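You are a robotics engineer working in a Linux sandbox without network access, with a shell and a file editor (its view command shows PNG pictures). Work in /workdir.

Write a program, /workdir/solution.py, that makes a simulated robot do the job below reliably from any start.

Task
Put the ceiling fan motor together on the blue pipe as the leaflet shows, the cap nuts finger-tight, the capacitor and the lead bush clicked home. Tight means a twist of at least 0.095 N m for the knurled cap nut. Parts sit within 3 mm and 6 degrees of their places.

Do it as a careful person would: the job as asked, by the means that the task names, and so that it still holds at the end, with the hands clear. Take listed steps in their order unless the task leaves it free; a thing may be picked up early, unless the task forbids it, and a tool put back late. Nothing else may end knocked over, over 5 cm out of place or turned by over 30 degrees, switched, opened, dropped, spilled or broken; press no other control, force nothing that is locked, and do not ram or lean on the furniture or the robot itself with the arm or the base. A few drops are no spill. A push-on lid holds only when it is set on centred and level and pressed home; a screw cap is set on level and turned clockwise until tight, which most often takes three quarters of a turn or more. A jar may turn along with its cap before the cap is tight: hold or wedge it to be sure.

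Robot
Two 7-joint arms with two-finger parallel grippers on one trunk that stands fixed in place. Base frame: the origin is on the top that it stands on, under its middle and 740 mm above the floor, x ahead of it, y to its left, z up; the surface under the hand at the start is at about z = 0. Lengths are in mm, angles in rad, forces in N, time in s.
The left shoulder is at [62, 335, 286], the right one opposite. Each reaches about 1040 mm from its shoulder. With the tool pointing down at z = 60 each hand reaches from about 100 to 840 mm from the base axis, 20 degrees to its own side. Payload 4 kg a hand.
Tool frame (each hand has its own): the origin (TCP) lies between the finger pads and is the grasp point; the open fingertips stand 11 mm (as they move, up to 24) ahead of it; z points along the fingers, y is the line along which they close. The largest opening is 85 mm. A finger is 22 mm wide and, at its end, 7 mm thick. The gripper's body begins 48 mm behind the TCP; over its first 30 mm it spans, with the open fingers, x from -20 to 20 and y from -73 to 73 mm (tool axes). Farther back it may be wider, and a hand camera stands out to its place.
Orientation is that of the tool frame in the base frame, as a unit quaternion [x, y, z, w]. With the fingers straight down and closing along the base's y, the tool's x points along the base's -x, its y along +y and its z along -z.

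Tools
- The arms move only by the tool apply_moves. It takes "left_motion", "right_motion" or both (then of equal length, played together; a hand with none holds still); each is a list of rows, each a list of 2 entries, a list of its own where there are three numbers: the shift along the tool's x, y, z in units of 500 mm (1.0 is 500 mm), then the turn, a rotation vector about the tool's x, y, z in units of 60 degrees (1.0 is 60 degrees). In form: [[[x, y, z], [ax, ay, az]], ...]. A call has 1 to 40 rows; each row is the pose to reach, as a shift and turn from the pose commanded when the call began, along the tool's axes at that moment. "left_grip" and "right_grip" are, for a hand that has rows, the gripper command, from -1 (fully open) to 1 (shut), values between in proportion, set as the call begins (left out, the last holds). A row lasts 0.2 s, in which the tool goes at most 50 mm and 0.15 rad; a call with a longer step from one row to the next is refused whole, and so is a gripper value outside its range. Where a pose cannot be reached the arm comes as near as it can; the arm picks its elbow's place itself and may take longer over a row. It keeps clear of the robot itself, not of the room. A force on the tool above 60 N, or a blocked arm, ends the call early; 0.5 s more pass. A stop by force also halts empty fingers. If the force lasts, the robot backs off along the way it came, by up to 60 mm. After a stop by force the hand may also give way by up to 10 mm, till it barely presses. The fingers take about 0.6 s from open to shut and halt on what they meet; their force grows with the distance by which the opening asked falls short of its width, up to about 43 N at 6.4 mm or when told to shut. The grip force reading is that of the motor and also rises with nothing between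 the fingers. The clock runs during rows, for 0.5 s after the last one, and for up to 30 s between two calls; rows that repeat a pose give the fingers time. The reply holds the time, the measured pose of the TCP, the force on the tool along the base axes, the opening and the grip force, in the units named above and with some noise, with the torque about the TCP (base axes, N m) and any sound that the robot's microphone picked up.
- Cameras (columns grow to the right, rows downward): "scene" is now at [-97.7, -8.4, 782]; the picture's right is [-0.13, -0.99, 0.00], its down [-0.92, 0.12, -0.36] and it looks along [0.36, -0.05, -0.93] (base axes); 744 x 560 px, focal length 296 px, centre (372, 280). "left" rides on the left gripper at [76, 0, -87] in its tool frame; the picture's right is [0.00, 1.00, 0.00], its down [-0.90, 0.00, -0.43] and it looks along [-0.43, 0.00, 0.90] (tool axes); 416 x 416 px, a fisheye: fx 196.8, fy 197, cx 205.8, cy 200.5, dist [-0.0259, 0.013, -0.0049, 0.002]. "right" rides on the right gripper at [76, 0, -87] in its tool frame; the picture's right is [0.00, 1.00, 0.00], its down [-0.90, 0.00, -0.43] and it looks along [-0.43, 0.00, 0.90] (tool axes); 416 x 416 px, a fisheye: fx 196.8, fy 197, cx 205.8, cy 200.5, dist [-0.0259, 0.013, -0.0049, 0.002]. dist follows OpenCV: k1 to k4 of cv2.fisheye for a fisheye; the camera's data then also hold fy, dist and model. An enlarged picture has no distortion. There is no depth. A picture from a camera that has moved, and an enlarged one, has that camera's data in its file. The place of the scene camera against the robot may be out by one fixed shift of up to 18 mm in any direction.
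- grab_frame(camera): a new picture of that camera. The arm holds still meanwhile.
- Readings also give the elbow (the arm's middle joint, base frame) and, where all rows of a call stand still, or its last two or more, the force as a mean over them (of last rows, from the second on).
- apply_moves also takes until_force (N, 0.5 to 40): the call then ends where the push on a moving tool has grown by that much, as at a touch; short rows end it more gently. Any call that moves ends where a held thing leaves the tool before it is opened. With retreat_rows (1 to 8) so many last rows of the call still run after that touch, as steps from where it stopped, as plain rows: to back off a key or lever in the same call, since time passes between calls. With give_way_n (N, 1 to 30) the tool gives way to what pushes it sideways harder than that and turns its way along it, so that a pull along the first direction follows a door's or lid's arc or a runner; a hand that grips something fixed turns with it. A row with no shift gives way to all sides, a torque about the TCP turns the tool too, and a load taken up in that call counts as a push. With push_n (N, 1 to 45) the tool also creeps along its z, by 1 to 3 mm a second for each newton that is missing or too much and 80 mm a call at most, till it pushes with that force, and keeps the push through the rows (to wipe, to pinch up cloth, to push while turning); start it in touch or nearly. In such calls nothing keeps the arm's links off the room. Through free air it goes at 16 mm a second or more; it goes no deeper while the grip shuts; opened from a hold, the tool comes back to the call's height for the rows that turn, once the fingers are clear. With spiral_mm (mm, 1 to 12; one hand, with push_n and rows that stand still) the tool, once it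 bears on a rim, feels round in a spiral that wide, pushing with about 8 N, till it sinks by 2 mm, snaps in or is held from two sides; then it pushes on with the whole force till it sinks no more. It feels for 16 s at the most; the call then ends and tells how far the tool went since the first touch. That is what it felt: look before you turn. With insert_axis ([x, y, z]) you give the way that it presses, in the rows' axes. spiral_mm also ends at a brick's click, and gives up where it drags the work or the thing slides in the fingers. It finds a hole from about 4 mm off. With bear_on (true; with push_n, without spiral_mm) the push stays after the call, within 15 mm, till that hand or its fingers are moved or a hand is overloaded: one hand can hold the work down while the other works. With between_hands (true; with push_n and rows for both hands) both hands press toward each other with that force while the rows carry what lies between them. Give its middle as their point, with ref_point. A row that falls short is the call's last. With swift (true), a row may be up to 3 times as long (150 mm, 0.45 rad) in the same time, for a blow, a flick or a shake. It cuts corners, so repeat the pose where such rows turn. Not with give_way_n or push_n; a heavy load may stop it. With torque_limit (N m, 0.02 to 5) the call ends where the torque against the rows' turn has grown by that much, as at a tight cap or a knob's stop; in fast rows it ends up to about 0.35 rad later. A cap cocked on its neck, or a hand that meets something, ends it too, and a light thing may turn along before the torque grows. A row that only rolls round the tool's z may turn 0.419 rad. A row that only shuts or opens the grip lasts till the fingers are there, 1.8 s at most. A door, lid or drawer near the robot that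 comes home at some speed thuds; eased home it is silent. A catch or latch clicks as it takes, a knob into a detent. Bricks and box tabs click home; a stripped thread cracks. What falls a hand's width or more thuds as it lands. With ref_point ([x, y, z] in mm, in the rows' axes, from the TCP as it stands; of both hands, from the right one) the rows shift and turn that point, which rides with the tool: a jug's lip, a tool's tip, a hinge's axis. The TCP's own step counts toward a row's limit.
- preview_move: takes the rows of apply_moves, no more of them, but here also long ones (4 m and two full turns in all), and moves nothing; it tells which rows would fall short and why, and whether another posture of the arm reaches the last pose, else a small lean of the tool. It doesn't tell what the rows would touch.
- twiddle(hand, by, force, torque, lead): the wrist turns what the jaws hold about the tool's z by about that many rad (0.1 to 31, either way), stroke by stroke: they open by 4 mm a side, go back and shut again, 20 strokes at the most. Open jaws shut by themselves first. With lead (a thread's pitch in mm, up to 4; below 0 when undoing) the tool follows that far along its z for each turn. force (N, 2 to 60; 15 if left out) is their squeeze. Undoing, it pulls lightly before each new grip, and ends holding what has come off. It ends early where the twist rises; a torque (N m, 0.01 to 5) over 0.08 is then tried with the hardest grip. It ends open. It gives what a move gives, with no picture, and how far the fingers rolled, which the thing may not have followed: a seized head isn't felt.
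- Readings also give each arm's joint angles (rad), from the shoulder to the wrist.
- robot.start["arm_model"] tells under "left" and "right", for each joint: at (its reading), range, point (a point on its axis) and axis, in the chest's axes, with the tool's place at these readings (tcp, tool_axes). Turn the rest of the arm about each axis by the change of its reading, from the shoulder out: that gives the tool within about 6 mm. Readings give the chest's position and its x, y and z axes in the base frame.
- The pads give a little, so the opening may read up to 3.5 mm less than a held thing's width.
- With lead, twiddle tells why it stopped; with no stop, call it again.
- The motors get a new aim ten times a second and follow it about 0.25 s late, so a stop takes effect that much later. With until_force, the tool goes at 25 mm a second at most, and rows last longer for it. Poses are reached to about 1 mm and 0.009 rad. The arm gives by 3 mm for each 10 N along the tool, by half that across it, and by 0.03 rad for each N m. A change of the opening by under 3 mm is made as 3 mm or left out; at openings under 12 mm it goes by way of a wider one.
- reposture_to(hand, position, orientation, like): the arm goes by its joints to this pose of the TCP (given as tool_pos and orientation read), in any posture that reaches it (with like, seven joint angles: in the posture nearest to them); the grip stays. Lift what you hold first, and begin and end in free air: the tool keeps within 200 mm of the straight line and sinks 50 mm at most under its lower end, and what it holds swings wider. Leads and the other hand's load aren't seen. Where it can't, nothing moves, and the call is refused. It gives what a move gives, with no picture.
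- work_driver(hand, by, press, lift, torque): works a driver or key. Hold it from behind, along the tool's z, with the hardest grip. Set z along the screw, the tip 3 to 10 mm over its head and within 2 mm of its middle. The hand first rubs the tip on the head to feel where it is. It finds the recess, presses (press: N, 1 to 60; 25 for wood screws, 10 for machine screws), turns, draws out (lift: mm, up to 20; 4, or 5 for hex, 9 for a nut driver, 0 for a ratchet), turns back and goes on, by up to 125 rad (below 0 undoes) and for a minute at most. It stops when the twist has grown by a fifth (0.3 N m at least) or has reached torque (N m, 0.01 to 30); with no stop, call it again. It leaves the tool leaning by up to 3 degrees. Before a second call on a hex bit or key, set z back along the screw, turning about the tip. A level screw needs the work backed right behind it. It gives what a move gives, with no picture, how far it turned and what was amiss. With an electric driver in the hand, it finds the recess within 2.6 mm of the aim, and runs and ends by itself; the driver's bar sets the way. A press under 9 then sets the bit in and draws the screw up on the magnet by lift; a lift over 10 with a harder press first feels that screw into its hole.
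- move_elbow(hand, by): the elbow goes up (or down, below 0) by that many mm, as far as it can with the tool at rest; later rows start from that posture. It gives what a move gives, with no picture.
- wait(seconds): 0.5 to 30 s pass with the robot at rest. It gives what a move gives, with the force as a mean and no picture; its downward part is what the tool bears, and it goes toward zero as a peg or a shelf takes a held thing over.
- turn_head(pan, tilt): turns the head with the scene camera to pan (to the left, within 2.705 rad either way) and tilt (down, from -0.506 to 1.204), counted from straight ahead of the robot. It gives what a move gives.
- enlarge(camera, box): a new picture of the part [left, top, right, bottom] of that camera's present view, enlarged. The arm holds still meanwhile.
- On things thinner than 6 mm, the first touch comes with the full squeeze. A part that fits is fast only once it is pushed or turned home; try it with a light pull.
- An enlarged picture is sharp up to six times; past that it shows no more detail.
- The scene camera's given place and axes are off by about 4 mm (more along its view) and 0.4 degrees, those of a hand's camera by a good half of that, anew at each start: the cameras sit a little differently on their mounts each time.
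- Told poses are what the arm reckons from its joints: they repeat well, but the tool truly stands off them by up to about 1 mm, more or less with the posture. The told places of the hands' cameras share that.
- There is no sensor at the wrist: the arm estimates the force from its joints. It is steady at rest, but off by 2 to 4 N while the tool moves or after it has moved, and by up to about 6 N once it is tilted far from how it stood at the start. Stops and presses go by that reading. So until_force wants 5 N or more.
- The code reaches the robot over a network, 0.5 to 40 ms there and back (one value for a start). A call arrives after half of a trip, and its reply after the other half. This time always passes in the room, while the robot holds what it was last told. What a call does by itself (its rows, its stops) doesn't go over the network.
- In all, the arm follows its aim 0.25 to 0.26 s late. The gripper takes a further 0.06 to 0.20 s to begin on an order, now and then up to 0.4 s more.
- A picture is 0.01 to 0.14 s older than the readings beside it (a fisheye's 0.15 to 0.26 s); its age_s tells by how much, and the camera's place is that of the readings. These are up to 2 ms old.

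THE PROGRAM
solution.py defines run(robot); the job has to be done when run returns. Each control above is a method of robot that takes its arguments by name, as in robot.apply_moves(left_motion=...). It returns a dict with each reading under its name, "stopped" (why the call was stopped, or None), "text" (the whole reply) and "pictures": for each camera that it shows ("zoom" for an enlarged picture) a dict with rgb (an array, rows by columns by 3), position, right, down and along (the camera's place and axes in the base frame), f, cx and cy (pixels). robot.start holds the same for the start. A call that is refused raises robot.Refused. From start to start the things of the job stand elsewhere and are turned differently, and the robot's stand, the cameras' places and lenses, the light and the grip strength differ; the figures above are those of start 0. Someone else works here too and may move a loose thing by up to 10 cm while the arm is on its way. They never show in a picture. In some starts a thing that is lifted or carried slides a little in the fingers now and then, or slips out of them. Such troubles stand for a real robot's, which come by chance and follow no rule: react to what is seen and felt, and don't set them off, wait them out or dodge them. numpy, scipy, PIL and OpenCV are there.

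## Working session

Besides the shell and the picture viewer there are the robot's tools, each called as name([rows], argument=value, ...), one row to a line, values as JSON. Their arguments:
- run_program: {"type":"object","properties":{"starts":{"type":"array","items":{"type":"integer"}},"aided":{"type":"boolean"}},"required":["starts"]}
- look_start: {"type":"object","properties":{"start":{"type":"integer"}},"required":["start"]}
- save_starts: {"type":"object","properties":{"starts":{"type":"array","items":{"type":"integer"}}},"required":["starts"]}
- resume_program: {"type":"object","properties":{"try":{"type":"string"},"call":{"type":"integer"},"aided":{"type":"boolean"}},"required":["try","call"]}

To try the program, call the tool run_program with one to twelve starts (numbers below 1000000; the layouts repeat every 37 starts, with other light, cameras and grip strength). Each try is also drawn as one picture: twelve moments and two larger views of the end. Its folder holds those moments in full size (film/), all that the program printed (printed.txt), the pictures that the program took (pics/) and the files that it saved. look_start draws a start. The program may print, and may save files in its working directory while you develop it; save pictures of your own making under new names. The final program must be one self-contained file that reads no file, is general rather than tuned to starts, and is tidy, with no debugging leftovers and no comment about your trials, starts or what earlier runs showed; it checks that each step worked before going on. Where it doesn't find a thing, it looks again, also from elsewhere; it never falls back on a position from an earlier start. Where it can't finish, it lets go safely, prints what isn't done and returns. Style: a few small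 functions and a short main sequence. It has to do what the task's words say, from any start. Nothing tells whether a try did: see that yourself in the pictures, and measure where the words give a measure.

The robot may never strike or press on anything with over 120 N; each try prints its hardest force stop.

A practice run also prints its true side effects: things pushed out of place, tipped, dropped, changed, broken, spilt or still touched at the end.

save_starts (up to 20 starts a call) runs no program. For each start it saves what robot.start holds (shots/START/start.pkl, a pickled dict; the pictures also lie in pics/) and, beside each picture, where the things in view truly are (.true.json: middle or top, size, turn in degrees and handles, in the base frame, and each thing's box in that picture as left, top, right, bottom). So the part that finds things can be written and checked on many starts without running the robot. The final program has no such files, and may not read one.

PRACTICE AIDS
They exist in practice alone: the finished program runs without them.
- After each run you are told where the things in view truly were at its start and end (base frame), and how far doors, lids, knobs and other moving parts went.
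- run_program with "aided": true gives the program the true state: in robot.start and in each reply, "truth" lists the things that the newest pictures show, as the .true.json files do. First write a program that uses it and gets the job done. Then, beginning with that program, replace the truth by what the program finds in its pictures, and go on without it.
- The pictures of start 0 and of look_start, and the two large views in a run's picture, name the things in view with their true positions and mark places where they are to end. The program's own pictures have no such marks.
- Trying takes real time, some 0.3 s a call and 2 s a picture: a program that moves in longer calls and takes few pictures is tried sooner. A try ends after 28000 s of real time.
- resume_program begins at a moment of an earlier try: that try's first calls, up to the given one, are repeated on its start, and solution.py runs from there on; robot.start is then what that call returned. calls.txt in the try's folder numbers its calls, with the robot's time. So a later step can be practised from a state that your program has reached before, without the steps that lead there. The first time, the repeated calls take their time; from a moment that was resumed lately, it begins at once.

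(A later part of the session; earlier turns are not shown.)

```bash
cd /workdir && cat src/f_steps.py src/g_shop.py
```

```text
# ---------------------------------------------------------------- the steps of the leaflet

@dataclass(eq=False)
class Step:
    """Heights are those of the part's foot; xy and the guide are in the frame of the site."""
    name: str
    home: float = 0.          # where it ends
    held: float = 0.          # where it comes to rest in the fingers
    entry: float = 0.         # where it can first meet something
    guide: tuple = ()         # edges to aim it by, and their height
    xy: tuple = (0., 0.)
    yaws: tuple = FULL_TURN   # the headings it may have
    slack: float = 2.         # how much higher it may seem to rest
    finish: str = ''
    aside: Thing = None       # instead of all that: this thing is to be moved to a free place

    def seat(self, site, yaw):
        return site @ shift(*self.xy, self.home) @ turn(z=yaw)

    def takes(self, thing):
        return thing.part == self.name and (not self.aside or apart(thing.pose, self.aside.pose) < thing.kind.radius + 25)


FLANGE, SHAFT = (KINDS['housing'].edges + STUD_ENDS, ON_PIPE), (KINDS['stator'].edges[:1], 44.7)
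HOUSING = Step('housing', ON_PIPE, ON_PIPE, 49, (KINDS['pipe'].edges, 0), yaws=(0.,), slack=3)
STEPS = (
    Step('black bearing', 44, 46.5, 98, FLANGE),
    Step('stator', 45, 45, 98, (KINDS['black bearing'].edges, 44), slack=5),
    Step('spacer', 82, 91, 163, SHAFT, slack=5),
    Step('blue bearing', 91, 92.5, 163, SHAFT, slack=5),
    Step('cover', 83, 83, 163, FLANGE, yaws=FULL_TURN[::6], slack=3),
    *(Step('washer', 86.6, 91, 98, ((end,), ON_PIPE), xy, slack=4.5) for xy, end in zip(STUDS, STUD_ENDS)),
    *(Step('nut', 90, 96, 98, ((end,), ON_PIPE), xy, finish='screw') for xy, end in zip(STUDS, STUD_ENDS)),
    Step('clip', 111, 111, 163, SHAFT, yaws=(0.,)),
    Step('capacitor', 114, 118.8, 163, (KINDS['clip'].edges, 111), (CUP, 0), finish='click'),
    Step('bush', 153, 153.8, 163, SHAFT, finish='click'))
SMALL_PARTS = [step.name for step in STEPS if KINDS[step.name].radius < 50 and step.name != 'washer']


# ---------------------------------------------------------------- choosing how to go about it

CLEAR = 190.    # fingertips and loads travel at this height
SPARE = 12.     # the fingers open this much wider than the part


@dataclass
class Grasp:
    arm: Arm
    thing: Thing       # as it is known on the table
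    part: Thing        # as it will be held: a lying capacitor may be taken as one that is to stand
    grip: np.ndarray   # the tool in the part's frame
    firm: bool         # if not, it is by the edge of the pads, and only good for getting the part out of a corner

    @property
    def pose(self):
        return self.part.pose @ self.grip

    @property
    def gap(self):
        return self.part.kind.width + (SPARE if self.firm else SPARE / 2)

    @property
    def load(self):
        return Thing(self.part.name.replace('leaning ', ''), inv(self.grip))


def grip_pose(kind, side, lean, depth, inset):
    """The tool in the frame of a part; the lower corner of the fingertips is this high and this far off the axis."""
    tips = shift(np.sign(lean) * (11 * np.cos(lean) - inset), 0, depth + 11 * abs(np.sin(lean)))
    return turn(z=side) @ tips @ pointing(0, lean) @ shift(z=-fingertip(kind.width))


def ways_to_hold(thing):
    """(cost, part, grip, firm) of each way to take a thing."""
    kind, lying = thing.kind, thing.name == 'lying capacitor'
    on_ridge, on_ledge = (thing.name == 'washer' and abs(thing.pose[2, 3] - z) < 2 for z in (RIDGE, LEDGE))
    depth = -4 if on_ridge else kind.grip
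    for side, lean in product((0, np.pi) if on_ridge or on_ledge else kind.sides, (0,) if on_ledge else kind.leans):
        inset = min(11 * np.cos(lean), 2.5 / max(np.tan(abs(lean)), 1e-6))
        cost = 15 * lying + 2 * (lean != 0) + 12 * lean ** 2 * (1 + 3 * (0 < depth < 1))
        yield cost, thing, shift(x=6 * on_ledge) @ grip_pose(kind, side, lean, depth, inset), True
    if thing.part in SMALL_PARTS:
        for side, lean in product(kind.sides, (.17, .26, .35, -.17, -.26, -.35)):
            yield 25 + 15 * lying, thing, grip_pose(kind, side, lean, 1, 17), False
    if lying:
        for end, lean in product((0, np.pi), (1.13, .96, .8)):
            part = Thing('capacitor', thing.pose @ turn(z=end) @ shift(-24, 0, 13.5) @ turn(y=np.pi / 2))
            yield 5 * (1.13 - lean) + 13 * end, part, shift(z=24) @ pointing(0, lean) @ shift(z=5.5 - fingertip(27)), True


def lifted(pose, load=None):
    """The pose raised until the fingertips and the load are at travelling height."""
    height = min(carry(pose, (0, 0, 24))[2], (pose @ load.pose)[2, 3] if load else np.inf)
    return shift(z=max(0, CLEAR - height)) @ pose


def way_to_pick(grasp):
    """The grasp, the pose from which it is aimed, and the one above that."""
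    hover = grasp.pose @ shift(z=-60)
    return [grasp.pose, hover, lifted(hover, grasp.load)]


def way_to_fit(seat, step, load):
    """The pose with the load at rest, one over it, one from which the guide is seen past the load, and one above."""
    rest, over = (at_height(seat, z) @ inv(load.pose) for z in (step.held, step.entry + 25))
    aside = shift(*unit(over[:2, 0]) * -(load.kind.solids[0][3] + 15)) @ over
    return [rest, over, aside, lifted(aside, load)]


def lowest(balls):
    return (balls[:, 2] - 1.2 * balls[:, 3]).min()


def between(path, count=5):
    return [shift(*(at(b) - at(a)) * t) @ a for a, b in zip(path, path[1:]) for t in np.arange(count) / count] + path[-1:]


def load_balls(poses, load):
    return raised(np.vstack([Thing(load.name, pose @ load.pose).rims() for pose in poses]), 0)


def crowding(bench, balls, loose):
    """A cost for coming near things; infinite on touching one."""
    room = bench.room(balls, loose).min(0)
    return np.inf if room.min() < -1.5 else .15 * (np.maximum(12 - room, 0) ** 2).sum()


def path_cost(bench, arm, path, gap, loose):
    """What speaks against taking the hand through these poses, the last of them first; infinite if it cannot."""
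    joints = [arm.joints_for(pose) for pose in path]
    if any(q is None or (abs(q) > LIMITS).any() for q in joints):
        return np.inf
    balls = hand_balls(between(path), gap)
    if lowest(balls) < -1.5:
        return np.inf
    now = None if arm.parked else arm.joints_for(arm.pose)
    strain = max(0, (np.abs(joints) - LIMITS + .3).max()) + max(0, .55 - min(q[3] for q in joints))
    strain += .2 * max(0, abs(joints[0][4]) - .8) + max(0, 4 - length(at(path[0]) - arm.shoulder * (1, -1, 0)) / 40)
    cost = crowding(bench, balls, loose) + 20 * strain + 10 * max(0, np.ptp(joints, axis=0).max() - .9)
    if joints[-1][0] * arm.left > 1.2:
        swing = hand_balls([arm.swung(path[-1], share) for share in np.arange(.3, 1, .1)], gap)
        cost += 4 + min(30, crowding(bench, swing + (0, 0, 0, 10), []))
    return cost + (3 if now is None else .3 * abs(joints[-1] - now).max()) + .2 * abs(joints[0][6])


def cheapest(options, further_cost):
    """The best of the (cost, option) pairs once the further cost is added, or None."""
    best, least = None, np.inf
    for cost, option in sorted(options, key=lambda pair: pair[0]):
        if cost >= least:
            break
        cost += further_cost(option, least - cost)
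        if cost < least:
            best, least = option, cost
    return best


# ---------------------------------------------------------------- getting about

def porch(arm):
    return shift(330, 330 * arm.left, 340) @ pointing(0)


def leg_cost(bench, arm, start, end):
    """What speaks against going by the joints from one pose to the next: little room, or a wide swing."""
    a, b = arm.joints_for(start), arm.joints_for(end)
    if a is None or b is None:
        return 1e4
    passed = [arm.pose_for(a + (b - a) * t) for t in np.linspace(0, 1, 25)]
    balls = np.vstack([hand_balls(passed, arm.gap)] + ([load_balls(passed, arm.load)] if arm.load else []))
    room = min(bench.room(balls, bench.loose).min(), (balls[:, 2] - balls[:, 3]).min() - 40)
    track, line = np.array([at(pose) for pose in passed]), np.linspace(at(start), at(end), 25)
    swing = max(length(track[:, None] - line).min(1).max() - 190, line[:, 2].min() - track[:, 2].min() - 45)
    return 10 * max(0, 20 - room) + max(0, swing)


def routes(bench, arm, pose):
    """Ways from where the hand is to a pose, each a list of poses, the best first."""
    middle = shift(330, 120 * arm.left, 340) @ pointing(-.66 * arm.left)
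    above, ahead = [shift(z=90) @ arm.pose, shift(z=90) @ pose], [arm.swung(arm.pose, 0), arm.swung(pose, 0)]
    ways = [[], above[:1], above[1:], [middle], [porch(arm)], ahead[:1], ahead[1:], above, [above[0], middle, above[1]],
            [ahead[0], middle], [middle, ahead[1]]]
    while ways:
        best = cheapest([(rank, rank) for rank in range(len(ways))], lambda rank, _: sum(
            leg_cost(bench, arm, a, b) for a, b in zip([arm.pose, *ways[rank]], [*ways[rank], pose])))
        yield ways.pop(best) + [pose]


def go(bench, arm, pose):
    """Takes a hand to a pose in free air, by a way round where the direct one is tight or refused."""
    if alike(arm.pose, pose, 40, .2):
        return arm.move(pose)
    withdraw(arm, [])
    for route in islice(routes(bench, arm, pose), 4):
        with suppress(NoWay):
            for point in route:
                arm.jump(point)
            return
    raise Failed('the arm finds no way there')


def withdraw(arm, poses):
    """Backs out through these poses and up to travelling height, also where a move ends early."""
    for pose in poses + [None]:
        for _ in range(2):
            goal = lifted(arm.pose, arm.load) if pose is None else pose
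            if not alike(arm.pose, goal, 6, .06):
                arm.call('apply_moves', **arm.rows(arm.line(goal, 40 if pose is None else 20) + [goal]))


def park(bench, arm):
    """Takes a hand up, out of the way of the other one and of the head's view."""
    if not arm.parked:
        go(bench, arm, porch(arm)) if bench else arm.jump(porch(arm))
        arm.jump(shift(550, 330 * arm.left, 620) @ pointing(0, 1.3))
        arm.parked = True


def viewpoint(bench, arms, points, shunned=None):
    """An arm and a pose that aim its camera at the first point and show the others, well away from a shunned place."""
    options = []
    for arm, yaw, lean in product(arms, FULL_TURN[::2], (0, -.35, .245, .7)):
        tool = shift(z=CLEAR + 25) @ pointing(yaw, lean)
        eye, sight = arm.camera(tool)['position'], tool[:3, :3] @ (-.15, 0, 1)
        pose = shift(*(points[0] - eye - sight * (points[0, 2] - eye[2]) / sight[2])) @ tool
        if shunned is None or length(arm.camera(pose)['position'] - shunned) > 100:
            options.append((6 * lean ** 2, (arm, pose)))

    def further_cost(option, limit):
        arm, pose = option
        cost, eye = path_cost(bench, arm, [pose], OPEN, bench.loose), arm.camera(pose)['position']
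        return cost + (cost < limit and 16 * np.mean([bench.hidden(eye, point, bench.loose) for point in points]))

    return cheapest(options, further_cost)


def round_about(point, radius):
    return point + raised(np.vstack([(0, 0), ring(radius, count=6)]), 0)


# ---------------------------------------------------------------- measuring and fitting one part

def check_hold(arm):
    """Looks how the load sits in the fingers, since it may have slid."""
    load, kind = arm.load, arm.load.kind
    sunk = [shift(*arm.pose[2, :3] * -depth) @ load.pose for depth in np.arange(0, min(25, kind.height - kind.grip), 3)]
    view = arm.look(np.vstack([outline(arm.camera(arm.pose), arm.pose @ pose, kind.edges)[0] for pose in sunk]))
    pivot, rim = shift(*carry(load.pose, (kind.grip + 5) * UP)), raised(ring(kind.solids[0][3]), 0)

    def measure(pose, spread=(.7, .2, .3, .005, .015, .02), reach=2.5):
        def slid(x):
            return pivot @ shift(*x[:3]) @ turn(*x[3:5]) @ inv(pivot) @ pose @ turn(z=x[5])

        x, quality = fit(lambda x: [(view, arm.pose @ slid(x), kind.edges)], spread, reach)
        return quality, length(carry(slid(x), rim) - carry(load.pose, rim)).max(), slid(x)

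    quality, moved, pose = measure(load.pose)
    if quality < .6 or moved > 1.5:
        others = [measure(load.pose, (4, .3, 4, .005, .08, .08), 6), *map(measure, sunk[1:])]
        quality, moved, pose = max((quality + .1 * (moved < 1.5), moved, pose), *others, key=lambda result: result[0])
    if quality > .25 and moved > .8:
        load.pose = pose


def aimed_seat(bench, arm, step, seat):
    """The seat, corrected by a close look at the step's guide."""
    edges, height = step.guide
    expected = bench.site @ shift(z=height)
    found, quality = refine([arm.look_at(expected, edges)], expected, edges, (1.5, 1.5, .2, 0, 0, .03))
    return found @ inv(expected) @ seat if quality > .2 else seat


def lower(arm, step, seat):
    """Lowers the load to its seat, and feels round for the way in if it comes to rest too high."""
    def tool(foot):
        return at_height(seat, foot) @ inv(arm.load.pose)

    arm.heard_snap, highest = False, step.held + step.slack
    arm.move(tool(step.entry + 25))
    arm.move(tool(step.entry + 4))
    arm.feel(tool(step.held - 2.5))
    if arm.foot() > highest:
        check_hold(arm)
    for _ in range(2):
        if arm.foot() > highest:
            arm.spiral()
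            if arm.foot() > step.held:
                arm.feel(shift(z=step.held - 2.5 - arm.foot()) @ arm.pose)
    if arm.foot() > highest or not arm.holds(arm.load.kind):
        raise Failed('it did not go down into its place')


def click(arm, step):
    """Presses the load home."""
    for force in 12, 20, 30:
        if not arm.heard_snap:
            arm.feel(shift(z=-16) @ arm.pose, force, 1)
    if not arm.heard_snap and arm.foot() > step.home + .8:
        raise Failed('it did not click')


def turn_back(bench, arm, step):
    """Brings a load back to its bearing if it has dragged the housing or the clip round."""
    x, y, _ = at(inv(bench.site) @ arm.pose @ arm.load.pose)
    angle = np.angle(complex(x, y) / complex(*step.xy))
    if abs(angle) > .035:
        arm.move(bench.site @ turn(z=-angle) @ inv(bench.site) @ arm.pose)


def screw(arm, step):
    """Runs a nut down until it is tight; takes it off again if it binds early or never."""
    for _ in range(5):
        stopped = arm.call('twiddle', hand=arm.side, by=25, force=15, torque=.15, lead=.8)
        if stopped:
            break
    if stopped and 'torque' in stopped and arm.foot() < step.home + 2.5:
        return
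    for _ in range(4):
        arm.call('twiddle', hand=arm.side, by=-25, force=30, lead=-.8)
        arm.grip(0)
        arm.feel(shift(z=step.entry + 8 - arm.foot()) @ arm.pose)
        if arm.foot() > step.entry + 6:
            break
    raise Failed('it did not run down tight')


def is_seated(arm, thing):
    edges = thing.kind.edges
    found, quality = refine([arm.look_at(thing.pose, edges)], thing.pose, edges, (1, 1, 1.5, 0, 0, .03))
< truncated lines 330-396 >
...at(pose)[:2], height) @ pointing(np.arctan2(away[1], away[0]) + twist) @ shift(x=-back)
            if arm.joints_for(tool) is not None:
                self.travel(arm, tool)
                views.append(arm.look(carry(pose, raised(ring(90 if views else 120), kind.level))))
            if len(views) == 1:
                for _, found in Plan(views, at(pose)[:2] - 200, at(pose)[:2] + 200).find(HOUSING_ON_PIPE)[:1]:
                    pose = at_height(found, ON_PIPE) @ turn(z=heading(pose))
        if len(views) > 2:
            x, quality = fit(lambda x: [(corrected(view, x[:6]), shift(*x[6:]) @ pose, kind.edges) for view in views],
                             (2, 2, 2, .004, .004, .004, 4, 4), 6)
            if quality < .3:
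                raise Failed('the housing does not look as it should')
            arm.lens_error += x[:6]
            views = [corrected(view, x[:6]) for view in views]
            pose = turned_to_studs(views, shift(*x[6:]) @ pose, STEEL, 59)
            self.bench.set_site(refine(views, pose, STUD_ENDS, (0, 0, 0, 0, 0, .02), 2)[0])

    def look_into(self, points, arms=()):
        """Looks round the first of these points, from where most of them can be seen, with one of these arms if it can."""
        choice, xy = viewpoint(self.bench, arms, points) or viewpoint(self.bench, self.arms, points), points[0, :2]
        if choice:
            self.travel(*choice)
            choice[0].grip(OPEN)
            view = choice[0].look(raised(xy + ring(125), 0))
            self.bench.update(Plan([view], xy - 190, xy + 190))
            self.bench.mark_seen(view['position'], xy)

    def search(self, names):
        """Looks into the places that no camera has seen, until parts of all these names are known."""
        for _ in range(12):
            if self.bench.lacks(names) and len(self.bench.unseen):
                places = self.bench.hiding_place()
                self.bench.unseen = self.bench.unseen[length(self.bench.unseen - places[0]) > 20]
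                try:
                    self.look_into(raised(places, 5))
                except Failed as trouble:
                    print(f'searching: {trouble}')

    def study(self, arm, thing):
        """Finds what a plan does not show: how a big part leans, and where it has its studs or holes."""
        if thing.name not in ('housing', 'cover', 'leaning stator'):
            return
        points = carry(thing.pose, np.vstack([raised(ring(95), thing.kind.level), raised(ring(45), thing.kind.height)]))
        views = [arm.look(points)]
        if thing.name == 'cover':
            pose = refine(views, thing.pose, thing.kind.edges[:1], (3, 3, 0, 0, 0, 0), 5)[0]
            thing.pose = turned_to_studs(views, pose, -RED, 2)
            return
        choice = viewpoint(self.bench, [arm], round_about(at(thing.pose) + 70 * UP, 10), views[0]['position'])
        if choice:
            self.travel(*choice)
            views.append(arm.look(points))
        if thing.name == 'housing':
            pose = refine(views, thing.pose, thing.kind.edges, (6, 6, 6, .1, .1, 0), 8)[0]
            thing.pose = turned_to_studs(views, pose, STEEL, 59)
        else:
            thing.name = 'stator'
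            thing.pose = refine(views, tilted_stator(views, thing.pose), thing.kind.edges, (2, 2, 2, .03, .03, 0), 4)[0]

    # ------------------------------------------------------------ planning

    def plan_fit(self, arm, load, step):
        """The seat, turned as suits the arm best, or None if the load cannot be fitted as it is held."""
        if step.aside or load.name != step.name or -load.pose[2, 2] < np.cos(load.kind.lean):
            return None
        seats = [step.seat(self.bench.site, yaw) for yaw in step.yaws]
        options = [(self.doubt(arm, seat @ inv(load.pose)), seat) for seat in seats]
        return cheapest(options, lambda seat, _: path_cost(
            self.bench, arm, way_to_fit(seat, step, load), load.kind.width + SPARE, self.bench.loose))

    def plan_rest(self, arm, load):
        """The tool pose that stands the load on a free place where both hands can take it again, or None."""
        bench, gap = self.bench, load.kind.width + SPARE
        release = shift(z=max(0, -lowest(hand_balls([inv(load.pose)], gap)))) @ inv(load.pose)
        _, part, grip, _ = min(ways_to_hold(Thing(load.name, np.eye(4))), key=lambda way: way[0])

        def further_cost(place, limit):
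            cost = path_cost(bench, arm, [place @ release, lifted(place @ release, load)], gap, bench.loose)
            if cost > limit:
                return cost
            again = [path_cost(bench, other, [place @ part.pose @ grip, lifted(place @ part.pose @ grip)], gap, bench.loose)
                     for other in self.arms]
            return cost + min(*again, 40) + min(max(again), 20) / 4

        yaws = [heading(bench.site)] if load.name == 'housing' else FULL_TURN[::2]
        places = [(cost, shift(*xy) @ turn(z=yaw)) for cost, xy in bench.free_spots(load.kind.radius) for yaw in yaws]
        place = cheapest([(cost + self.doubt(arm, place @ release), place) for cost, place in places], further_cost)
        return None if place is None else place @ release

    def plan_grasp(self, step):
        """The best way to take a part for this step, or None."""
        def further_cost(grasp, limit):
            arm, others, path = grasp.arm, self.bench.others(grasp.thing), way_to_pick(grasp)
            cost = path_cost(self.bench, arm, path, grasp.gap, others)
            if cost < limit:
                eye = arm.camera(path[1])['position']
                cost += min(30, crowding(self.bench, load_balls(between(path)[1:], grasp.load), others))
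                cost += 3 * sum(self.bench.hidden(eye, point, others) for point in grasp.thing.rims()[:12:3])
            return cost + 12 * (cost < limit and (not grasp.firm or self.plan_fit(arm, grasp.load, step) is None))

        things = [thing for thing in self.bench.loose
                  if step.takes(thing) and sum(apart(thing.pose, tried) < 30 for _, tried in self.tried) < 5]
        return cheapest([(cost + 20 * (1 - thing.score) + self.doubt(arm, part.pose @ grip), Grasp(arm, thing, part, grip, firm))
                         for thing in things for cost, part, grip, firm in ways_to_hold(thing) for arm in self.arms],
                        further_cost)

    def sight(self, step):
        """Finds a part for the step, looks at it and its neighbours from above and plans the grasp."""
        looked = []
        for _ in range(6):
            grasp = self.plan_grasp(step)
            if not grasp:
                break
            pose, kind = grasp.thing.pose, grasp.thing.kind
            if looked and apart(pose, looked[-1]) < 60:
                self.study(self.at_work(), grasp.thing)
                return self.plan_grasp(step) or grasp
            looked.append(pose)
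            self.look_into(round_about(at(pose) + (kind.height + 3) * UP, kind.radius), [grasp.arm])
        raise Missing(f'no {step.name} was found where it can be taken')

    # ------------------------------------------------------------ handling

    def pick(self, step):
        grasp = self.sight(step)
        arm, part, kind, path = grasp.arm, grasp.part, grasp.part.kind, way_to_pick(grasp)
        self.tried.append((arm, grasp.pose))
        grasp.thing.score = 0
        self.travel(arm, path[2])
        if not arm.can_follow(path[1::-1]):
            raise Failed('the arm cannot get there')
        arm.grip(grasp.gap)
        try:
            arm.move(path[1])
            pose = locate(arm.look_at(part.pose, kind.edges), part) if kind.edges else part.pose
            if pose is None:
                raise Failed('it is not there as expected')
            part.pose = pose
            arm.move(grasp.pose @ shift(z=-50))
            arm.feel(grasp.pose, 8, 4)
            if not alike(arm.pose, grasp.pose, 2.5, .03):
                raise Failed('the fingers met something')
            arm.grip(0)
            if not arm.holds(kind):
                arm.grip(grasp.gap)
                raise Failed('the fingers did not get it')
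            self.take_over(grasp)
        finally:
            withdraw(arm, [arm.pose @ shift(z=-60)] if arm.load else path[1:2])
        if not arm.holds(kind):
            raise Failed('it slipped out')

    def take_over(self, grasp):
        """Notes the part as held, centred by the closing pads, and the place under it as not yet seen."""
        pose = inv(grasp.arm.pose) @ grasp.part.pose
        grasp.arm.load = Thing(grasp.part.name, shift(y=-(inv(grasp.arm.pose) @ grasp.pose)[1, 3]) @ pose)
        self.bench.loose.remove(grasp.thing)
        if grasp.thing.kind.radius > 50:
            self.bench.unseen = np.vstack([self.bench.unseen, at(grasp.thing.pose)[:2] + patch(*[range(-40, 41, 10)] * 2)])
        self.tried.pop()
        self.chances = 3 * grasp.firm

    def set_down(self, arm):
        load, pose = arm.load, self.plan_rest(arm, arm.load)
        if pose is None:
            raise Failed('there is no place to set it down')
        self.tried.append((arm, pose))
        self.travel(arm, lifted(pose, load))
        if not arm.can_follow([pose]):
            raise Failed('the arm cannot get there')
        try:
            highest = (pose @ load.pose)[2, 3] + 6
            arm.move(shift(z=30) @ pose)
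            arm.feel(shift(z=-5) @ pose, 6)
            if arm.foot() > highest and load.kind.edges:
                check_hold(arm)
            if arm.foot() > highest or not arm.holds(load.kind):
                raise Failed('it did not get down to the table')
            standing = arm.pose @ load.pose
            arm.grip(load.kind.width + SPARE + 6)
            arm.load = None
            self.bench.loose.append(Thing(load.name, shift(*at(standing)[:2]) @ turn(z=heading(standing))))
            self.tried.pop()
        finally:
            withdraw(arm, [])

    def put(self, arm, step, seat):
        path = way_to_fit(seat, step, arm.load)
        self.tried.append((arm, seat @ inv(arm.load.pose)))
        self.chances -= 1
        self.travel(arm, path[3])
        try:
            arm.move(path[2])
            check_hold(arm)
            lower(arm, step, aimed_seat(self.bench, arm, step, seat))
            if step.finish == 'click':
                click(arm, step)
            if step.finish == 'screw':
                screw(arm, step)
            elif any(step.xy):
                turn_back(self.bench, arm, step)
            seat = shift(*(at(arm.pose @ arm.load.pose) - at(seat))[:2]) @ seat
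            arm.grip(arm.load.kind.width + SPARE)
            arm.load = None
            withdraw(arm, [shift(z=50) @ arm.pose])
        except Failed:
            if step.finish or not arm.lost_load():
                raise
            print(f'{step.name}: it slipped out over its place')
        finally:
            withdraw(arm, [])
        self.confirm(arm, Thing(step.name, seat))

    def confirm(self, arm, fitted):
        """Looks whether the part sits in its place, from other sides too if it does not seem to."""
        for _ in range(3):
            if is_seated(arm, fitted):
                return self.bench.fixed.append(fitted)
            top = round_about(carry(fitted.pose, (fitted.kind.level + 8) * UP), 10)
            self.travel(*viewpoint(self.bench, [arm], top, arm.camera(arm.pose)['position']) or (arm, arm.pose))
        self.survey()
        raise Failed('it is not to be seen in its place')

    def recover(self):
        if self.holder() and self.holder().lost_load():
            self.survey()

    # ------------------------------------------------------------ the job

    def handle(self, step):
        """Takes a part for the step and fits it, setting it down for a better grip where that is needed."""
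        self.tried = []
        for _ in range(16):
            arm = self.holder()
            try:
                if not arm:
                    self.pick(step)
                elif self.chances and (seat := self.plan_fit(arm, arm.load, step)) is not None:
                    return self.put(arm, step, seat)
                elif step.aside:
                    return self.set_down(arm)
                else:
                    self.set_down(arm)
            except Missing:
                raise
            except Failed as trouble:
                print(f'{step.name}: {trouble}')
                self.recover()
        raise Failed(f'the {step.name} could not be put in its place')

    def put_aside(self, thing):
        with suppress(Missing):
            self.handle(Step(thing.part, aside=thing))

    def install(self, step):
        """Carries out a step; where its part cannot be had, looks anew, searches, and clears away what may be in the way."""
        cleared = []
        for attempt in range(6):
            with suppress(Missing):
                return self.handle(step)
            if attempt % 2:
                self.search([step.name] * (1 + (attempt > 1) * self.bench.count(step.name)))
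                continue
            for thing in [t for t in self.bench.in_the_way(step.name) if attempt and t.part not in cleared][:1]:
                cleared.append(thing.part)
                self.put_aside(thing)
            self.survey()
        self.handle(step)

    def take_stock(self):
        """Makes sure of the small parts before the housing is filled, since some may lie in the pipe under it."""
        self.search(SMALL_PARTS)
        if self.bench.lacks(SMALL_PARTS):
            self.empty_pipe()

    def empty_pipe(self):
        """Lifts the housing off, takes out what lies in the pipe and puts the housing back."""
        bench = self.bench
        bench.loose.append(replace(bench.fixed.pop()))
        self.put_aside(bench.housing)
        for _ in range(6):
            self.look_into(round_about(at(bench.site) + 5 * UP, 53))
            inside = [thing for thing in bench.loose if thing.kind.width and apart(thing.pose, bench.site) < 60]
            if not inside:
                break
            self.put_aside(inside[0])
        self.install(HOUSING)
        self.calibrate(self.at_work())

    def stand_clear(self):
        """Sets down what is still held and takes both hands away."""
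        for arm, _ in product(self.arms, range(3)):
            try:
                if arm.load:
                    self.set_down(arm)
                park(self.bench, arm)
            except Failed as trouble:
                print(f'{arm.side} hand: {trouble}')
                self.recover()


def run(robot):
    fitter, steps = Fitter(robot), list(STEPS)
    try:
        fitter.prepare()
        fitter.take_stock()
        while steps:
            fitter.install(steps[0])
            steps.pop(0)
    except Failed as trouble:
        print(f'Stopped, since {trouble}. Not fitted:', ', '.join(step.name for step in steps))
    fitter.stand_clear()
```

```bash
cd /workdir && sed -n 168,245p src/g_shop.py; cat dev/hooks.py; cat dev/fake.py; ls runs | tail -30
```

```text
def is_seated(arm, thing):
    edges = thing.kind.edges
    found, quality = refine([arm.look_at(thing.pose, edges)], thing.pose, edges, (1, 1, 1.5, 0, 0, .03))
    return quality > .2 and alike(found, thing.pose, 3, .09)


# ---------------------------------------------------------------- the fitter

class Fitter:
    def __init__(self, robot):
        self.robot, self.arms = robot, [Arm(robot, 'left'), Arm(robot, 'right')]
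        self.head_error, self.bench = np.zeros(3), None
        self.tried = []     # the arms and tool poses that were used in vain in this step
        self.chances = 0    # how often the part may still be offered to its seat as it is held

    def holder(self):
        return next((arm for arm in self.arms if arm.load), None)

    def at_work(self):
        """The arm that is not parked."""
        return self.arms[self.arms[0].parked]

    def doubt(self, arm, pose):
        return sum(20 * alike(pose, tried, 50, .6) + 6 * (apart(pose, tried) < 120) for used, tried in self.tried if used is arm)

    def travel(self, arm, pose):
        for other in self.arms:
            if other is not arm:
                park(self.bench, other)
        if arm.parked:
            arm.jump(porch(arm))
        go(self.bench, arm, pose)

    # ------------------------------------------------------------ finding things

    def head_view(self, points):
        pixels = project(self.head, points)
        box = np.clip([pixels.min(0), pixels.max(0)], 0, self.head['rgb'].shape[1::-1]).ravel()
        view = self.robot.enlarge(camera='scene', box=box.tolist())['pictures']['zoom']
        return dict(view, position=view['position'] + self.head_error)

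    def table_plan(self):
        for arm in self.arms:
            park(self.bench, arm)
        self.robot.turn_head(pan=0, tilt=1.204)
        self.head = self.robot.grab_frame(camera='scene')['pictures']['scene']
        tiles = [self.head_view(raised(middle + patch((-265, 265), (-255, 255)), 0))
                 for middle in patch((110, 620), (-440, 40, 520))]
        return Plan(tiles + [dict(self.head, position=self.head['position'] + self.head_error)], (-200, -750), (1000, 800))

    def survey(self):
        self.bench.start_over(self.table_plan())

    def prepare(self):
        """Finds the housing, learns from it how the three cameras sit, and then finds the parts."""
        self.bench = Bench(self.table_plan())
        housing = self.bench.housing
        view = self.head_view(carry(housing.pose, raised(ring(100), housing.kind.level)))
        from_head = refine([view], housing.pose, housing.kind.edges, (6, 6, 12, 0, 0, 0), 4)[0]
        for arm in self.arms:
            self.calibrate(arm)
        self.head_error += at(self.bench.housing.pose) - at(from_head)
        self.survey()

    def calibrate(self, arm):
        """Looks at the empty housing from four sides: that gives its place and the error of the hand's camera."""
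        pose, kind, views = self.bench.housing.pose, KINDS['housing'], []
        away = at(pose) - arm.shoulder
        for twist, back, height in (-2.36, 0, 215), (-.79, 70, 200), (.79, 0, 135), (2.36, 0, 215):
            tool = shift(*at(pose)[:2], height) @ pointing(np.arctan2(away[1], away[0]) + twist) @ shift(x=-back)
            if arm.joints_for(tool) is not None:
                self.travel(arm, tool)
                views.append(arm.look(carry(pose, raised(ring(90 if views else 120), kind.level))))
            if len(views) == 1:
                for _, found in Plan(views, at(pose)[:2] - 200, at(pose)[:2] + 200).find(HOUSING_ON_PIPE)[:1]:
                    pose = at_height(found, ON_PIPE) @ turn(z=heading(pose))


# ================= development hooks
import pickle, sys, time, traceback
np.set_printoptions(precision=1, suppress=True, linewidth=200)
_LOG = open('log.txt', 'w'); _FITS = []; _S = {'n': 0, 't': 0, 'truth': []}
def _log(*a): print('%4d %6.0f' % (_S['n'], _S['t']), *a, file=_LOG, flush=True)
def _p(pose): return '[%.1f %.1f %.1f | tilt %.1f yaw %.1f]' % (*at(pose), np.degrees(np.arccos(min(1, abs(pose[2, 2])))), np.degrees(heading(pose)))
class _Robot:
    def __init__(s, r): s.r = r; s.Refused = r.Refused; s.start = r.start
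    def __getattr__(s, name):
        def f(**k):
            try: rep = getattr(s.r, name)(**k)
            except s.Refused as e: _log('   REFUSED', name, e, np.array(k.get('position', 0)), np.array(k.get('like', 0))); raise
            _S['n'] += 1; _S['t'] = rep.get('time', _S['t'])
            for v in (rep.get('pictures') or {}).values(): v['id'] = _S['n']
            side = k.get('hand') or next((a for a in ('left', 'right') if a + '_motion' in k), None)
            extra = {a: (round(b, 2) if isinstance(b, float) else b) for a, b in k.items() if a in ('until_force', 'spiral_mm', 'left_grip', 'right_grip', 'by', 'camera')}
            if side and side + '_tool_pos' in rep:
                _log('    .', name[:5], side[0], extra or '', np.array(rep[side + '_tool_pos']), 'F', np.array(rep[side + '_ft_force']), 'gap', rep[side + '_finger_gap'], 'gf', rep[side + '_gripper_force'], rep['stopped'] or '', ('HEARD' + rep['text'].partition('heard:')[2][:40].split('\n')[0]) if 'heard:' in rep['text'] else '')
            else: _log('    .', name[:5], extra or '', rep['text'][:150] if name == 'preview_move' and 'short' in rep['text'] else '')
            if rep.get('truth') and rep.get('pictures'): _S['truth'] = rep['truth']
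            return rep
        return f
def _near(pose):
    T = [t for t in _S['truth'] if 'centre' in t]
    if not T: return ''
    t = min(T, key=lambda t: length(np.array(t['centre']) - at(pose) - (0, 0, t['size'][2] / 2)))
    return 'TRUTH %s %s foot %s tilt %s yaw %s' % (t['name'][-12:], t['centre'], t['foot_top_z'][0], t['tilt'], t['yaw'])
_fit = fit
def fit(model, spread, reach):
    x, q = _fit(model, spread, reach); who = sys._getframe(1).f_code.co_name
    if who == 'refine': who = sys._getframe(2).f_code.co_name
    a, b = model(0 * x), model(x)
    strip = lambda v: {k: w for k, w in v.items() if k != 'rgb'}
    _FITS.append(dict(who=who, q=q, x=x, step=_S.get('step'), before=[(strip(v), p, e) for v, p, e in a], after=[(strip(v), p, e) for v, p, e in b]))
    pickle.dump(_FITS, open('fits.pkl', 'wb'))
    _log('  fit', who, 'q %.2f' % q, 'x', ' '.join('%.2f' % v if s > .15 else '%.3f' % v for v, s in zip(x, spread)), _p(b[0][1]), _near(b[0][1]))
    return x, q
def _trace(cls, name, show=None):
    old = getattr(cls, name)
    def new(self, *a):
        if not show: _log(name, *(getattr(x, 'name', None) or getattr(x, 'side', None) or (x[0] if isinstance(x, np.ndarray) else '') for x in a))
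        if name == 'handle': _S['step'] = a[0].name
        r = old(self, *a)
        if show: _log(name, show(self, r, *a))
        return r
    setattr(cls, name, new)
for _n in "search", "handle", "look_into", 'survey', 'set_down', 'put', 'confirm', 'calibrate', 'empty_pipe': _trace(Fitter, _n)
_trace(Bench, 'set_site', lambda b, r, *a: _p(b.site))
_trace(Bench, 'update', lambda b, r, *a: '; '.join('%s %.0f,%.0f %d' % (t.name, *at(t.pose)[:2], 100 * t.score) for t in b.loose))
_trace(Fitter, 'prepare', lambda f, r: (_p(f.bench.housing.pose), f.head_error, [a.lens_error * (1, 1, 1, 1e3, 1e3, 1e3) for a in f.arms]))
_trace(Fitter, 'sight', lambda f, g, *a: '%s %s %s tool %s' % (g.arm.side, g.part.name, _p(g.part.pose), _p(g.pose)))
_print = print
def print(*a, **k):
    _print(*a, **k)
    if 'file' not in k:
        _log('TROUBLE', *a); _S['troubles'] = _S.get('troubles', 0) + 1
        if _S['troubles'] > CAP: raise _Enough()
class _Enough(BaseException): pass
if FAST:
    for _s in STEPS:
        if _s.finish == 'screw': _s.home = 95.3
    def screw(arm, step): arm.call('twiddle', hand=arm.side, by=3, force=15, torque=.15, lead=.8)
if UPTO is not None: STEPS = STEPS[:UPTO]
_run = run
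def run(robot):
    try: _run(_Robot(robot))
    except _Enough: _log('CAP')
    except Exception: _log(traceback.format_exc()); raise
    _log('END')
exec(open('/workdir/dev/lib.py').read())
import io, contextlib, traceback
RealPlan=Plan
class Refused(Exception): pass
def truth_things(truth):
    out=[]
    for t in truth:
        n=NAMES.get(t['name']) or {'stator rest':'rest'}.get(t['name'])
        if not n: continue
        c=np.array(t['centre']); y=np.radians(t['yaw'])
        if n=='clip': p=shift(*c[:2])@turn(z=y)@shift(-19)
        elif n=='stator': n='leaning stator'; p=shift(*c[:2])
        elif n=='washer': p=shift(*c[:2])@turn(z=y)
        elif n=='housing': continue
        else: p=shift(*c[:2])@turn(z=y)
        out.append(Thing(n,p))
    W=[t for t in out if t.name=='washer']
    if W: out.append(Thing('rail',shift(*np.mean([at(w.pose) for w in W],0))@turn(z=heading(W[0].pose))))
    return out
class FakeRobot:
    Refused=Refused
    def __init__(s,start,world):
        s.st=pickle.load(open(f'/workdir/shots/{start}/start.pkl','rb')); s.world=world; s.log=[]; s.pose={}; s.gap={}; s.lens={}
        for a in 'left','right':
            p=shift(*s.st[a+'_tool_pos']); p[:3,:3]=Rotation.from_quat(s.st[a+'_orientation']).as_matrix(); s.pose[a]=p; s.gap[a]=85.
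            s.lens[a]=carried_view(inv(p),s.st['pictures'][a])
    def reply(s,stopped=None,text='',**k):
        r={'stopped':stopped,'text':text,**k}
        for a in s.pose:
            r[a+'_tool_pos']=at(s.pose[a]).copy(); r[a+'_orientation']=Rotation.from_matrix(s.pose[a][:3,:3]).as_quat(); r[a+'_finger_gap']=s.gap[a]
        return r
    def wait(s,seconds): return s.reply()
    def turn_head(s,pan,tilt): return s.reply()
    def view(s,camera): return s.st['pictures']['scene'] if camera=='scene' else carried_view(s.pose[camera],s.lens[camera])
    def grab_frame(s,camera): s.log.append('pic'); return {'pictures':{camera:s.view(camera)}}
    def enlarge(s,camera,box):
        s.log.append('pic')
        assert box[2]>box[0]+5 and box[3]>box[1]+5, box
        return {'pictures':{'zoom':s.view(camera)}}
    def reposture_to(s,hand,position,orientation,like=None):
        p=shift(*position); p[:3,:3]=Rotation.from_quat(orientation).as_matrix(); s.pose[hand]=p; s.log.append('jump'); return s.reply()
    def preview_move(s,**k): return {'text':'every row is in reach'}
    def twiddle(s,hand,by,force,lead,torque=None):
        s.pose[hand]=shift(z=-5.5)@s.pose[hand]; s.gap[hand]=20; return s.reply('the twist at the wrist rose to the torque asked for')
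    def apply_moves(s,until_force=None,push_n=None,spiral_mm=None,insert_axis=None,**k):
        a='left' if 'left_motion' in k else 'right'; rows=k[a+'_motion']; assert 1<=len(rows)<=40; s.log.append('move')
        prev=np.eye(4)
        for sh,ro in rows:
            c=shift(*np.array(sh)*500)@turn(*np.array(ro)*np.pi/3); d=inv(prev)@c; prev=c
            assert length(at(d))<=50 and length(spin(d))<=.15,(at(d),spin(d))
        s.pose[a]=s.pose[a]@c; text=''
        arm=next((x for x in s.fitter.arms if x.side==a),None)
        if until_force and arm.load:
            floor=s.step.held if apart(s.pose[a]@arm.load.pose,s.fitter.bench.site)<90 else 0
            if until_force>10: floor=s.step.home; text='heard: snap'
            foot=(s.pose[a]@arm.load.pose)[2,3]
            if foot<floor: s.pose[a]=shift(z=floor-foot)@s.pose[a]
        if a+'_grip' in k:
            assert -1<=k[a+'_grip']<=1
            s.gap[a]=(1-k[a+'_grip'])/2*85
            if s.gap[a]<1:
                near=min((t for t in s.world if t.name not in('rail','rest')),key=lambda t:apart(t.pose,s.pose[a])+100*(not t.name.endswith(s.step.name)))
                s.world.remove(near); s.gap[a]=near.kind.width-1.5
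            elif arm.load and apart(s.pose[a]@arm.load.pose,s.fitter.bench.housing.pose)>90:
                p=s.pose[a]@arm.load.pose; s.world.append(Thing(arm.load.name,shift(*at(p)[:2])@turn(z=heading(p))))
        return s.reply(text=text)
def trial(start):
    global Plan, shows_dark_end, refine, fit, turned_to_studs, tilted_stator
    d=pickle.load(open(f'/workdir/runs/015_start{start}/data.pkl','rb')); t0=time.time()
    real=RealPlan(d['tiles']+[d['cam']],(-200,-750),(1000,800)); world=truth_things(d['truth']); rb=FakeRobot(start,world); out=[]
    world+=[Thing(n,shift(x,y)) for n,x,y in {0:[('nut',300,-41)],9:[('spacer',395,88)]}.get(start,[])]
    class FakePlan(RealPlan):
        def __init__(s,views,low,high): s.eye,s.low,s.high=views[0]['position'],np.array(low),np.array(high)
        def share(s,colour,points): return np.zeros(points.shape[:-2])+(colour=="seen")*(abs(points-(s.low+s.high)/2).max()<170)
        def slide(s,xy,a,b): return xy
        def table(s): return real.table()
        def clearance(s,p): return real.clearance(p)
        def find(s,kind):
            if kind is LEAFLET: return real.find(kind)
            return [(.9,t.pose.copy()) for t in world if t.kind is kind and t.name!='housing' and (abs(at(t.pose)[:2]-(s.low+s.high)/2)<140).all()]
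    Plan=FakePlan
    shows_dark_end=lambda *a:True
    refine=lambda views,pose,*a:(pose,.9)
    fit=lambda model,spread,reach:(model(np.zeros(len(spread))) and np.zeros(len(spread)),.9)
    turned_to_studs=lambda views,pose,*a:pose@turn(z=.1)
    tilted_stator=lambda views,pose:pose@turn(.3 if start==9 else 0)
    class F(Fitter):
        def table_plan(s):
            for arm in s.arms: park(s.bench,arm)
            s.head=d['cam']; out.append('SURVEY'); return real
        def look_into(s,p,arms=()):
            super().look_into(p,arms); a=s.at_work(); arms or out.append('look %d,%d %s(%d,%d)'%(*p[0,:2],a.side[0],*at(a.pose)[:2]))
        def handle(s,step): rb.step=step; super().handle(step)
        def take_over(s,g):
            out.append(f'{g.arm.side[0]} pick {g.thing.name} lean {np.degrees(np.arccos(-g.pose[2,2])):.0f}'+' EDGE'*(not g.firm)+' swing %.1f'%g.arm.joints_for(g.pose)[0]); super().take_over(g)
        def set_down(s,arm): super().set_down(arm); out.append('set down %s'%at(s.bench.loose[-1].pose)[:2].round())
    f=F(rb); rb.fitter=f; lines=[]
    try:
        f.prepare(); world.append(Thing('housing',f.bench.housing.pose)); lines.append(f'== {start} prepare {time.time()-t0:.0f}s jumps {rb.log.count("jump")} unseen {len(f.bench.unseen)} '+', '.join(t.name+('' if any(w.name==t.name and apart(w.pose,t.pose)<35 for w in world) else '(FALSE %d,%d)'%tuple(at(t.pose)[:2])) for t in f.bench.loose if not any(w.name==t.name and apart(w.pose,t.pose)<35 for w in world))+' missing: '+', '.join(w.name for w in world if w.name!='housing' and not any(w.name==t.name and apart(w.pose,t.pose)<35 for t in f.bench.loose)))
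        out.clear(); t1=time.time(); f.take_stock(); lines.append(f'  stock {time.time()-t1:5.1f}s '+'; '.join(out))
        for step in STEPS:
            if not any(w.name.endswith(step.name) for w in world): lines.append('  (no %s)'%step.name); continue
            rb.step=step; t1=time.time(); out.clear(); rb.log.clear(); buf=io.StringIO()
            try:
                with contextlib.redirect_stdout(buf): f.install(step)
            finally: lines.append(f'  {step.name:14s}{time.time()-t1:5.1f}s j{rb.log.count("jump")} m{rb.log.count("move")} p{rb.log.count("pic")} '+'; '.join(out)[:200]+' '+buf.getvalue().replace('\n',' / ')[:200])
        f.stand_clear()
    except Exception: lines.append(traceback.format_exc()[-900:])
    return '\n'.join(lines)
if __name__=='__main__':
    from multiprocessing import Pool
    for l in Pool(2).imap(trial,[int(a) for a in sys.argv[1:]]): print(l,flush=True)
015_start9
016_start0
016_start16
016_start4
016_start9
017_start0
017_start2
017_start8
017_start9
018_start0
018_start1
018_start12
018_start4
019_start0
019_start13
019_start16
019_start17
019_start2
019_start4
019_start8
019_start9
020_start1
020_start10
020_start11
020_start12
020_start3
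020_start5
020_start6
020_start7
021_start3
```

```bash
cd /workdir && cat /tmp/L; cat /tmp/sub.py; grep -n "TROUBLE" runs/020_start11/log.txt | head; grep -n "twidd" runs/020_start5/log.txt | cut -c1-260; grep -n "twidd" runs/020_start1/log.txt | cut -c1-260
```

```text
#!/bin/bash
# L run_start from to [width]
awk -v a=$2 -v b=$3 '$1>=a && $1<=b' /workdir/runs/$1/log.txt | grep -v -E '\. enlar|\. previ *$| update |turn_|grab_' | sed 's/; the commanded pose.*one//; s/ 0\.000//g; s/ -0\.000//g; s/^ *\([0-9]*\) *[0-9]* */\1 /; s/ gf [0-9.]*//' | cut -c1-${4:-190}
def sub(p,*pairs):
    p='/workdir/src/'+p; s=open(p).read()
    for a,b in pairs:
        assert s.count(a)==1,(p,a,s.count(a)); s=s.replace(a,b)
    open(p,'w').write(s)
def cut(p,a,b):
    s=open('/workdir/src/'+p).read(); i=s.index(a); return s[i:s.index(b,i)]
176: 124    238 TROUBLE stator: it is not to be seen in its place
429: 280    642 TROUBLE Stopped, since no stator was found where it can be taken. Not fitted: stator, spacer, blue bearing, cover, washer, washer, washer, washer, nut, nut, nut, nut, clip, capacitor, bush
723: 492    922     . twidd r {'by': 25} [387.8  92.3 120.9] F [0.2 0.3 0.3] gap 21.3 gf 0.1  
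724: 493    992     . twidd r {'by': 25} [388.3  92.2 119.9] F [-0.8  0.6 -1.4] gap 20.6 gf 0.1  
725: 494   1028     . twidd r {'by': 25} [387.4  91.9 119.4] F [-0.4 -0.9  0.2] gap 19.9 gf 0.1 the twist at the wrist rose to the torque asked for 
760: 519   1121     . twidd r {'by': 25} [281.9 199.  123.2] F [-0.5 -0.8  0.3] gap 19.9 gf 0.1  
761: 520   1190     . twidd r {'by': 25} [282.4 199.5 121.7] F [-0.8 -1.  -0.8] gap 19.9 gf 0.0  
762: 521   1228     . twidd r {'by': 25} [282.3 199.  122.4] F [-1.   0.   1.5] gap 20.3 gf 0.0 the twist at the wrist rose to the torque asked for 
763: 522   1305     . twidd r {'by': -25} [282.1 199.8 126. ] F [ 2.1 -1.  -0.5] gap 19.6 gf 0.0  
766: 525   1375     . twidd r {'by': -25} [281.4 199.1 128. ] F [0.4 0.6 1. ] gap 19.6 gf 0.1  
769: 528   1427     . twidd r {'by': -25} [280.8 199.4 134.7] F [0.7 0.1 0.4] gap 12.2 gf 33.6 it has come off its thread and is still held 
789: 540   1506     . twidd r {'by': 25} [280.5 198.7 132.9] F [ 0.4  0.7 -0.5] gap 0.0 gf 24.2 the grip shut on nothing 
790: 541   1529     . twidd r {'by': -25} [280.4 199.1 132.9] F [ 0.7 -1.3  0.9] gap 0.0 gf 26.8 the grip shut on nothing 
845: 577   1618     . twidd l {'by': 25} [280.9 199.3 133. ] F [ 1.5 -1.7  0.6] gap 0.0 gf 27.1 the grip shut on nothing HEARD thud
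846: 578   1620     . twidd l {'by': -25} [280.8 199.3 133. ] F [ 1.4 -1.6  0.6] gap 0.0 gf 27.4 the jaws are shut, and hold nothing 
974: 658   1859     . twidd r {'by': 25} [282.3 227.3 110.4] F [ 1.  -0.8 -1.3] gap 0.0 gf 26.8 the grip shut on nothing 
975: 659   1862     . twidd r {'by': -25} [282.3 227.3 110.4] F [ 1.  -0.7 -1.3] gap 0.0 gf 27.6 the jaws are shut, and hold nothing 
1093: 730   2022     . twidd l {'by': 25} [296.4 180.7 130.8] F [-0.3 -3.6  0.5] gap 0.0 gf 23.4 the grip shut on nothing 
1094: 731   2060     . twidd l {'by': -25} [296.8 180.5 130.7] F [ 1.3 -0.9 -2.2] gap 0.0 gf 26.8 the grip shut on nothing 
626: 409    746     . twidd l {'by': 25} [438.8  42.  121.5] F [ 2.8 -0.8 -0.9] gap 19.9 gf 0.2  
627: 410    816     . twidd l {'by': 25} [438.4  42.1 119.9] F [ 1.7 -1.5  0. ] gap 19.9 gf 0.2  
628: 411    855     . twidd l {'by': 25} [438.1  42.  119.4] F [ 2.6 -1.7 -0.9] gap 19.9 gf 0.1 the twist at the wrist rose to the torque asked for 
665: 438    959     . twidd r {'by': 25} [331.9 147.6 121.6] F [ 0.1  0.6 -2.9] gap 22.1 gf 0.1  
666: 439   1029     . twidd r {'by': 25} [332.9 148.6 119.8] F [ 0.8 -0.1 -1.3] gap 19.9 gf 0.1  
667: 440   1080     . twidd r {'by': 25} [332.1 148.7 118.3] F [-0.9  0.8 -2.3] gap 19.9 gf 0.1 the twist at the wrist rose to the torque asked for 
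732: 484   1199     . twidd r {'by': 25} [332.3  41.5 121.8] F [ 0.2 -0.4  0.7] gap 19.9 gf 0.1  
733: 485   1268     . twidd r {'by': 25} [332.4  41.3 119.2] F [ 0.5  0.7 -1.8] gap 19.9 gf 0.0  
734: 486   1307     . twidd r {'by': 25} [332.2  41.9 118.4] F [-1.1  0.6 -1.2] gap 19.9 gf 0.0 the twist at the wrist rose to the torque asked for 
793: 530   1433     . twidd r {'by': 25} [440.  148.6 121.8] F [-0.6  0.2 -0.8] gap 19.9 gf 0.0  
794: 531   1502     . twidd r {'by': 25} [439.  148.4 119.2] F [-0.2  0.5 -0.3] gap 19.9 gf 0.1  
795: 532   1549     . twidd r {'by': 25} [438.7 148.2 118.6] F [ 0.7 -1.3  0.1] gap 19.9 gf 0.1 the twist at the wrist rose to the torque asked for 
```

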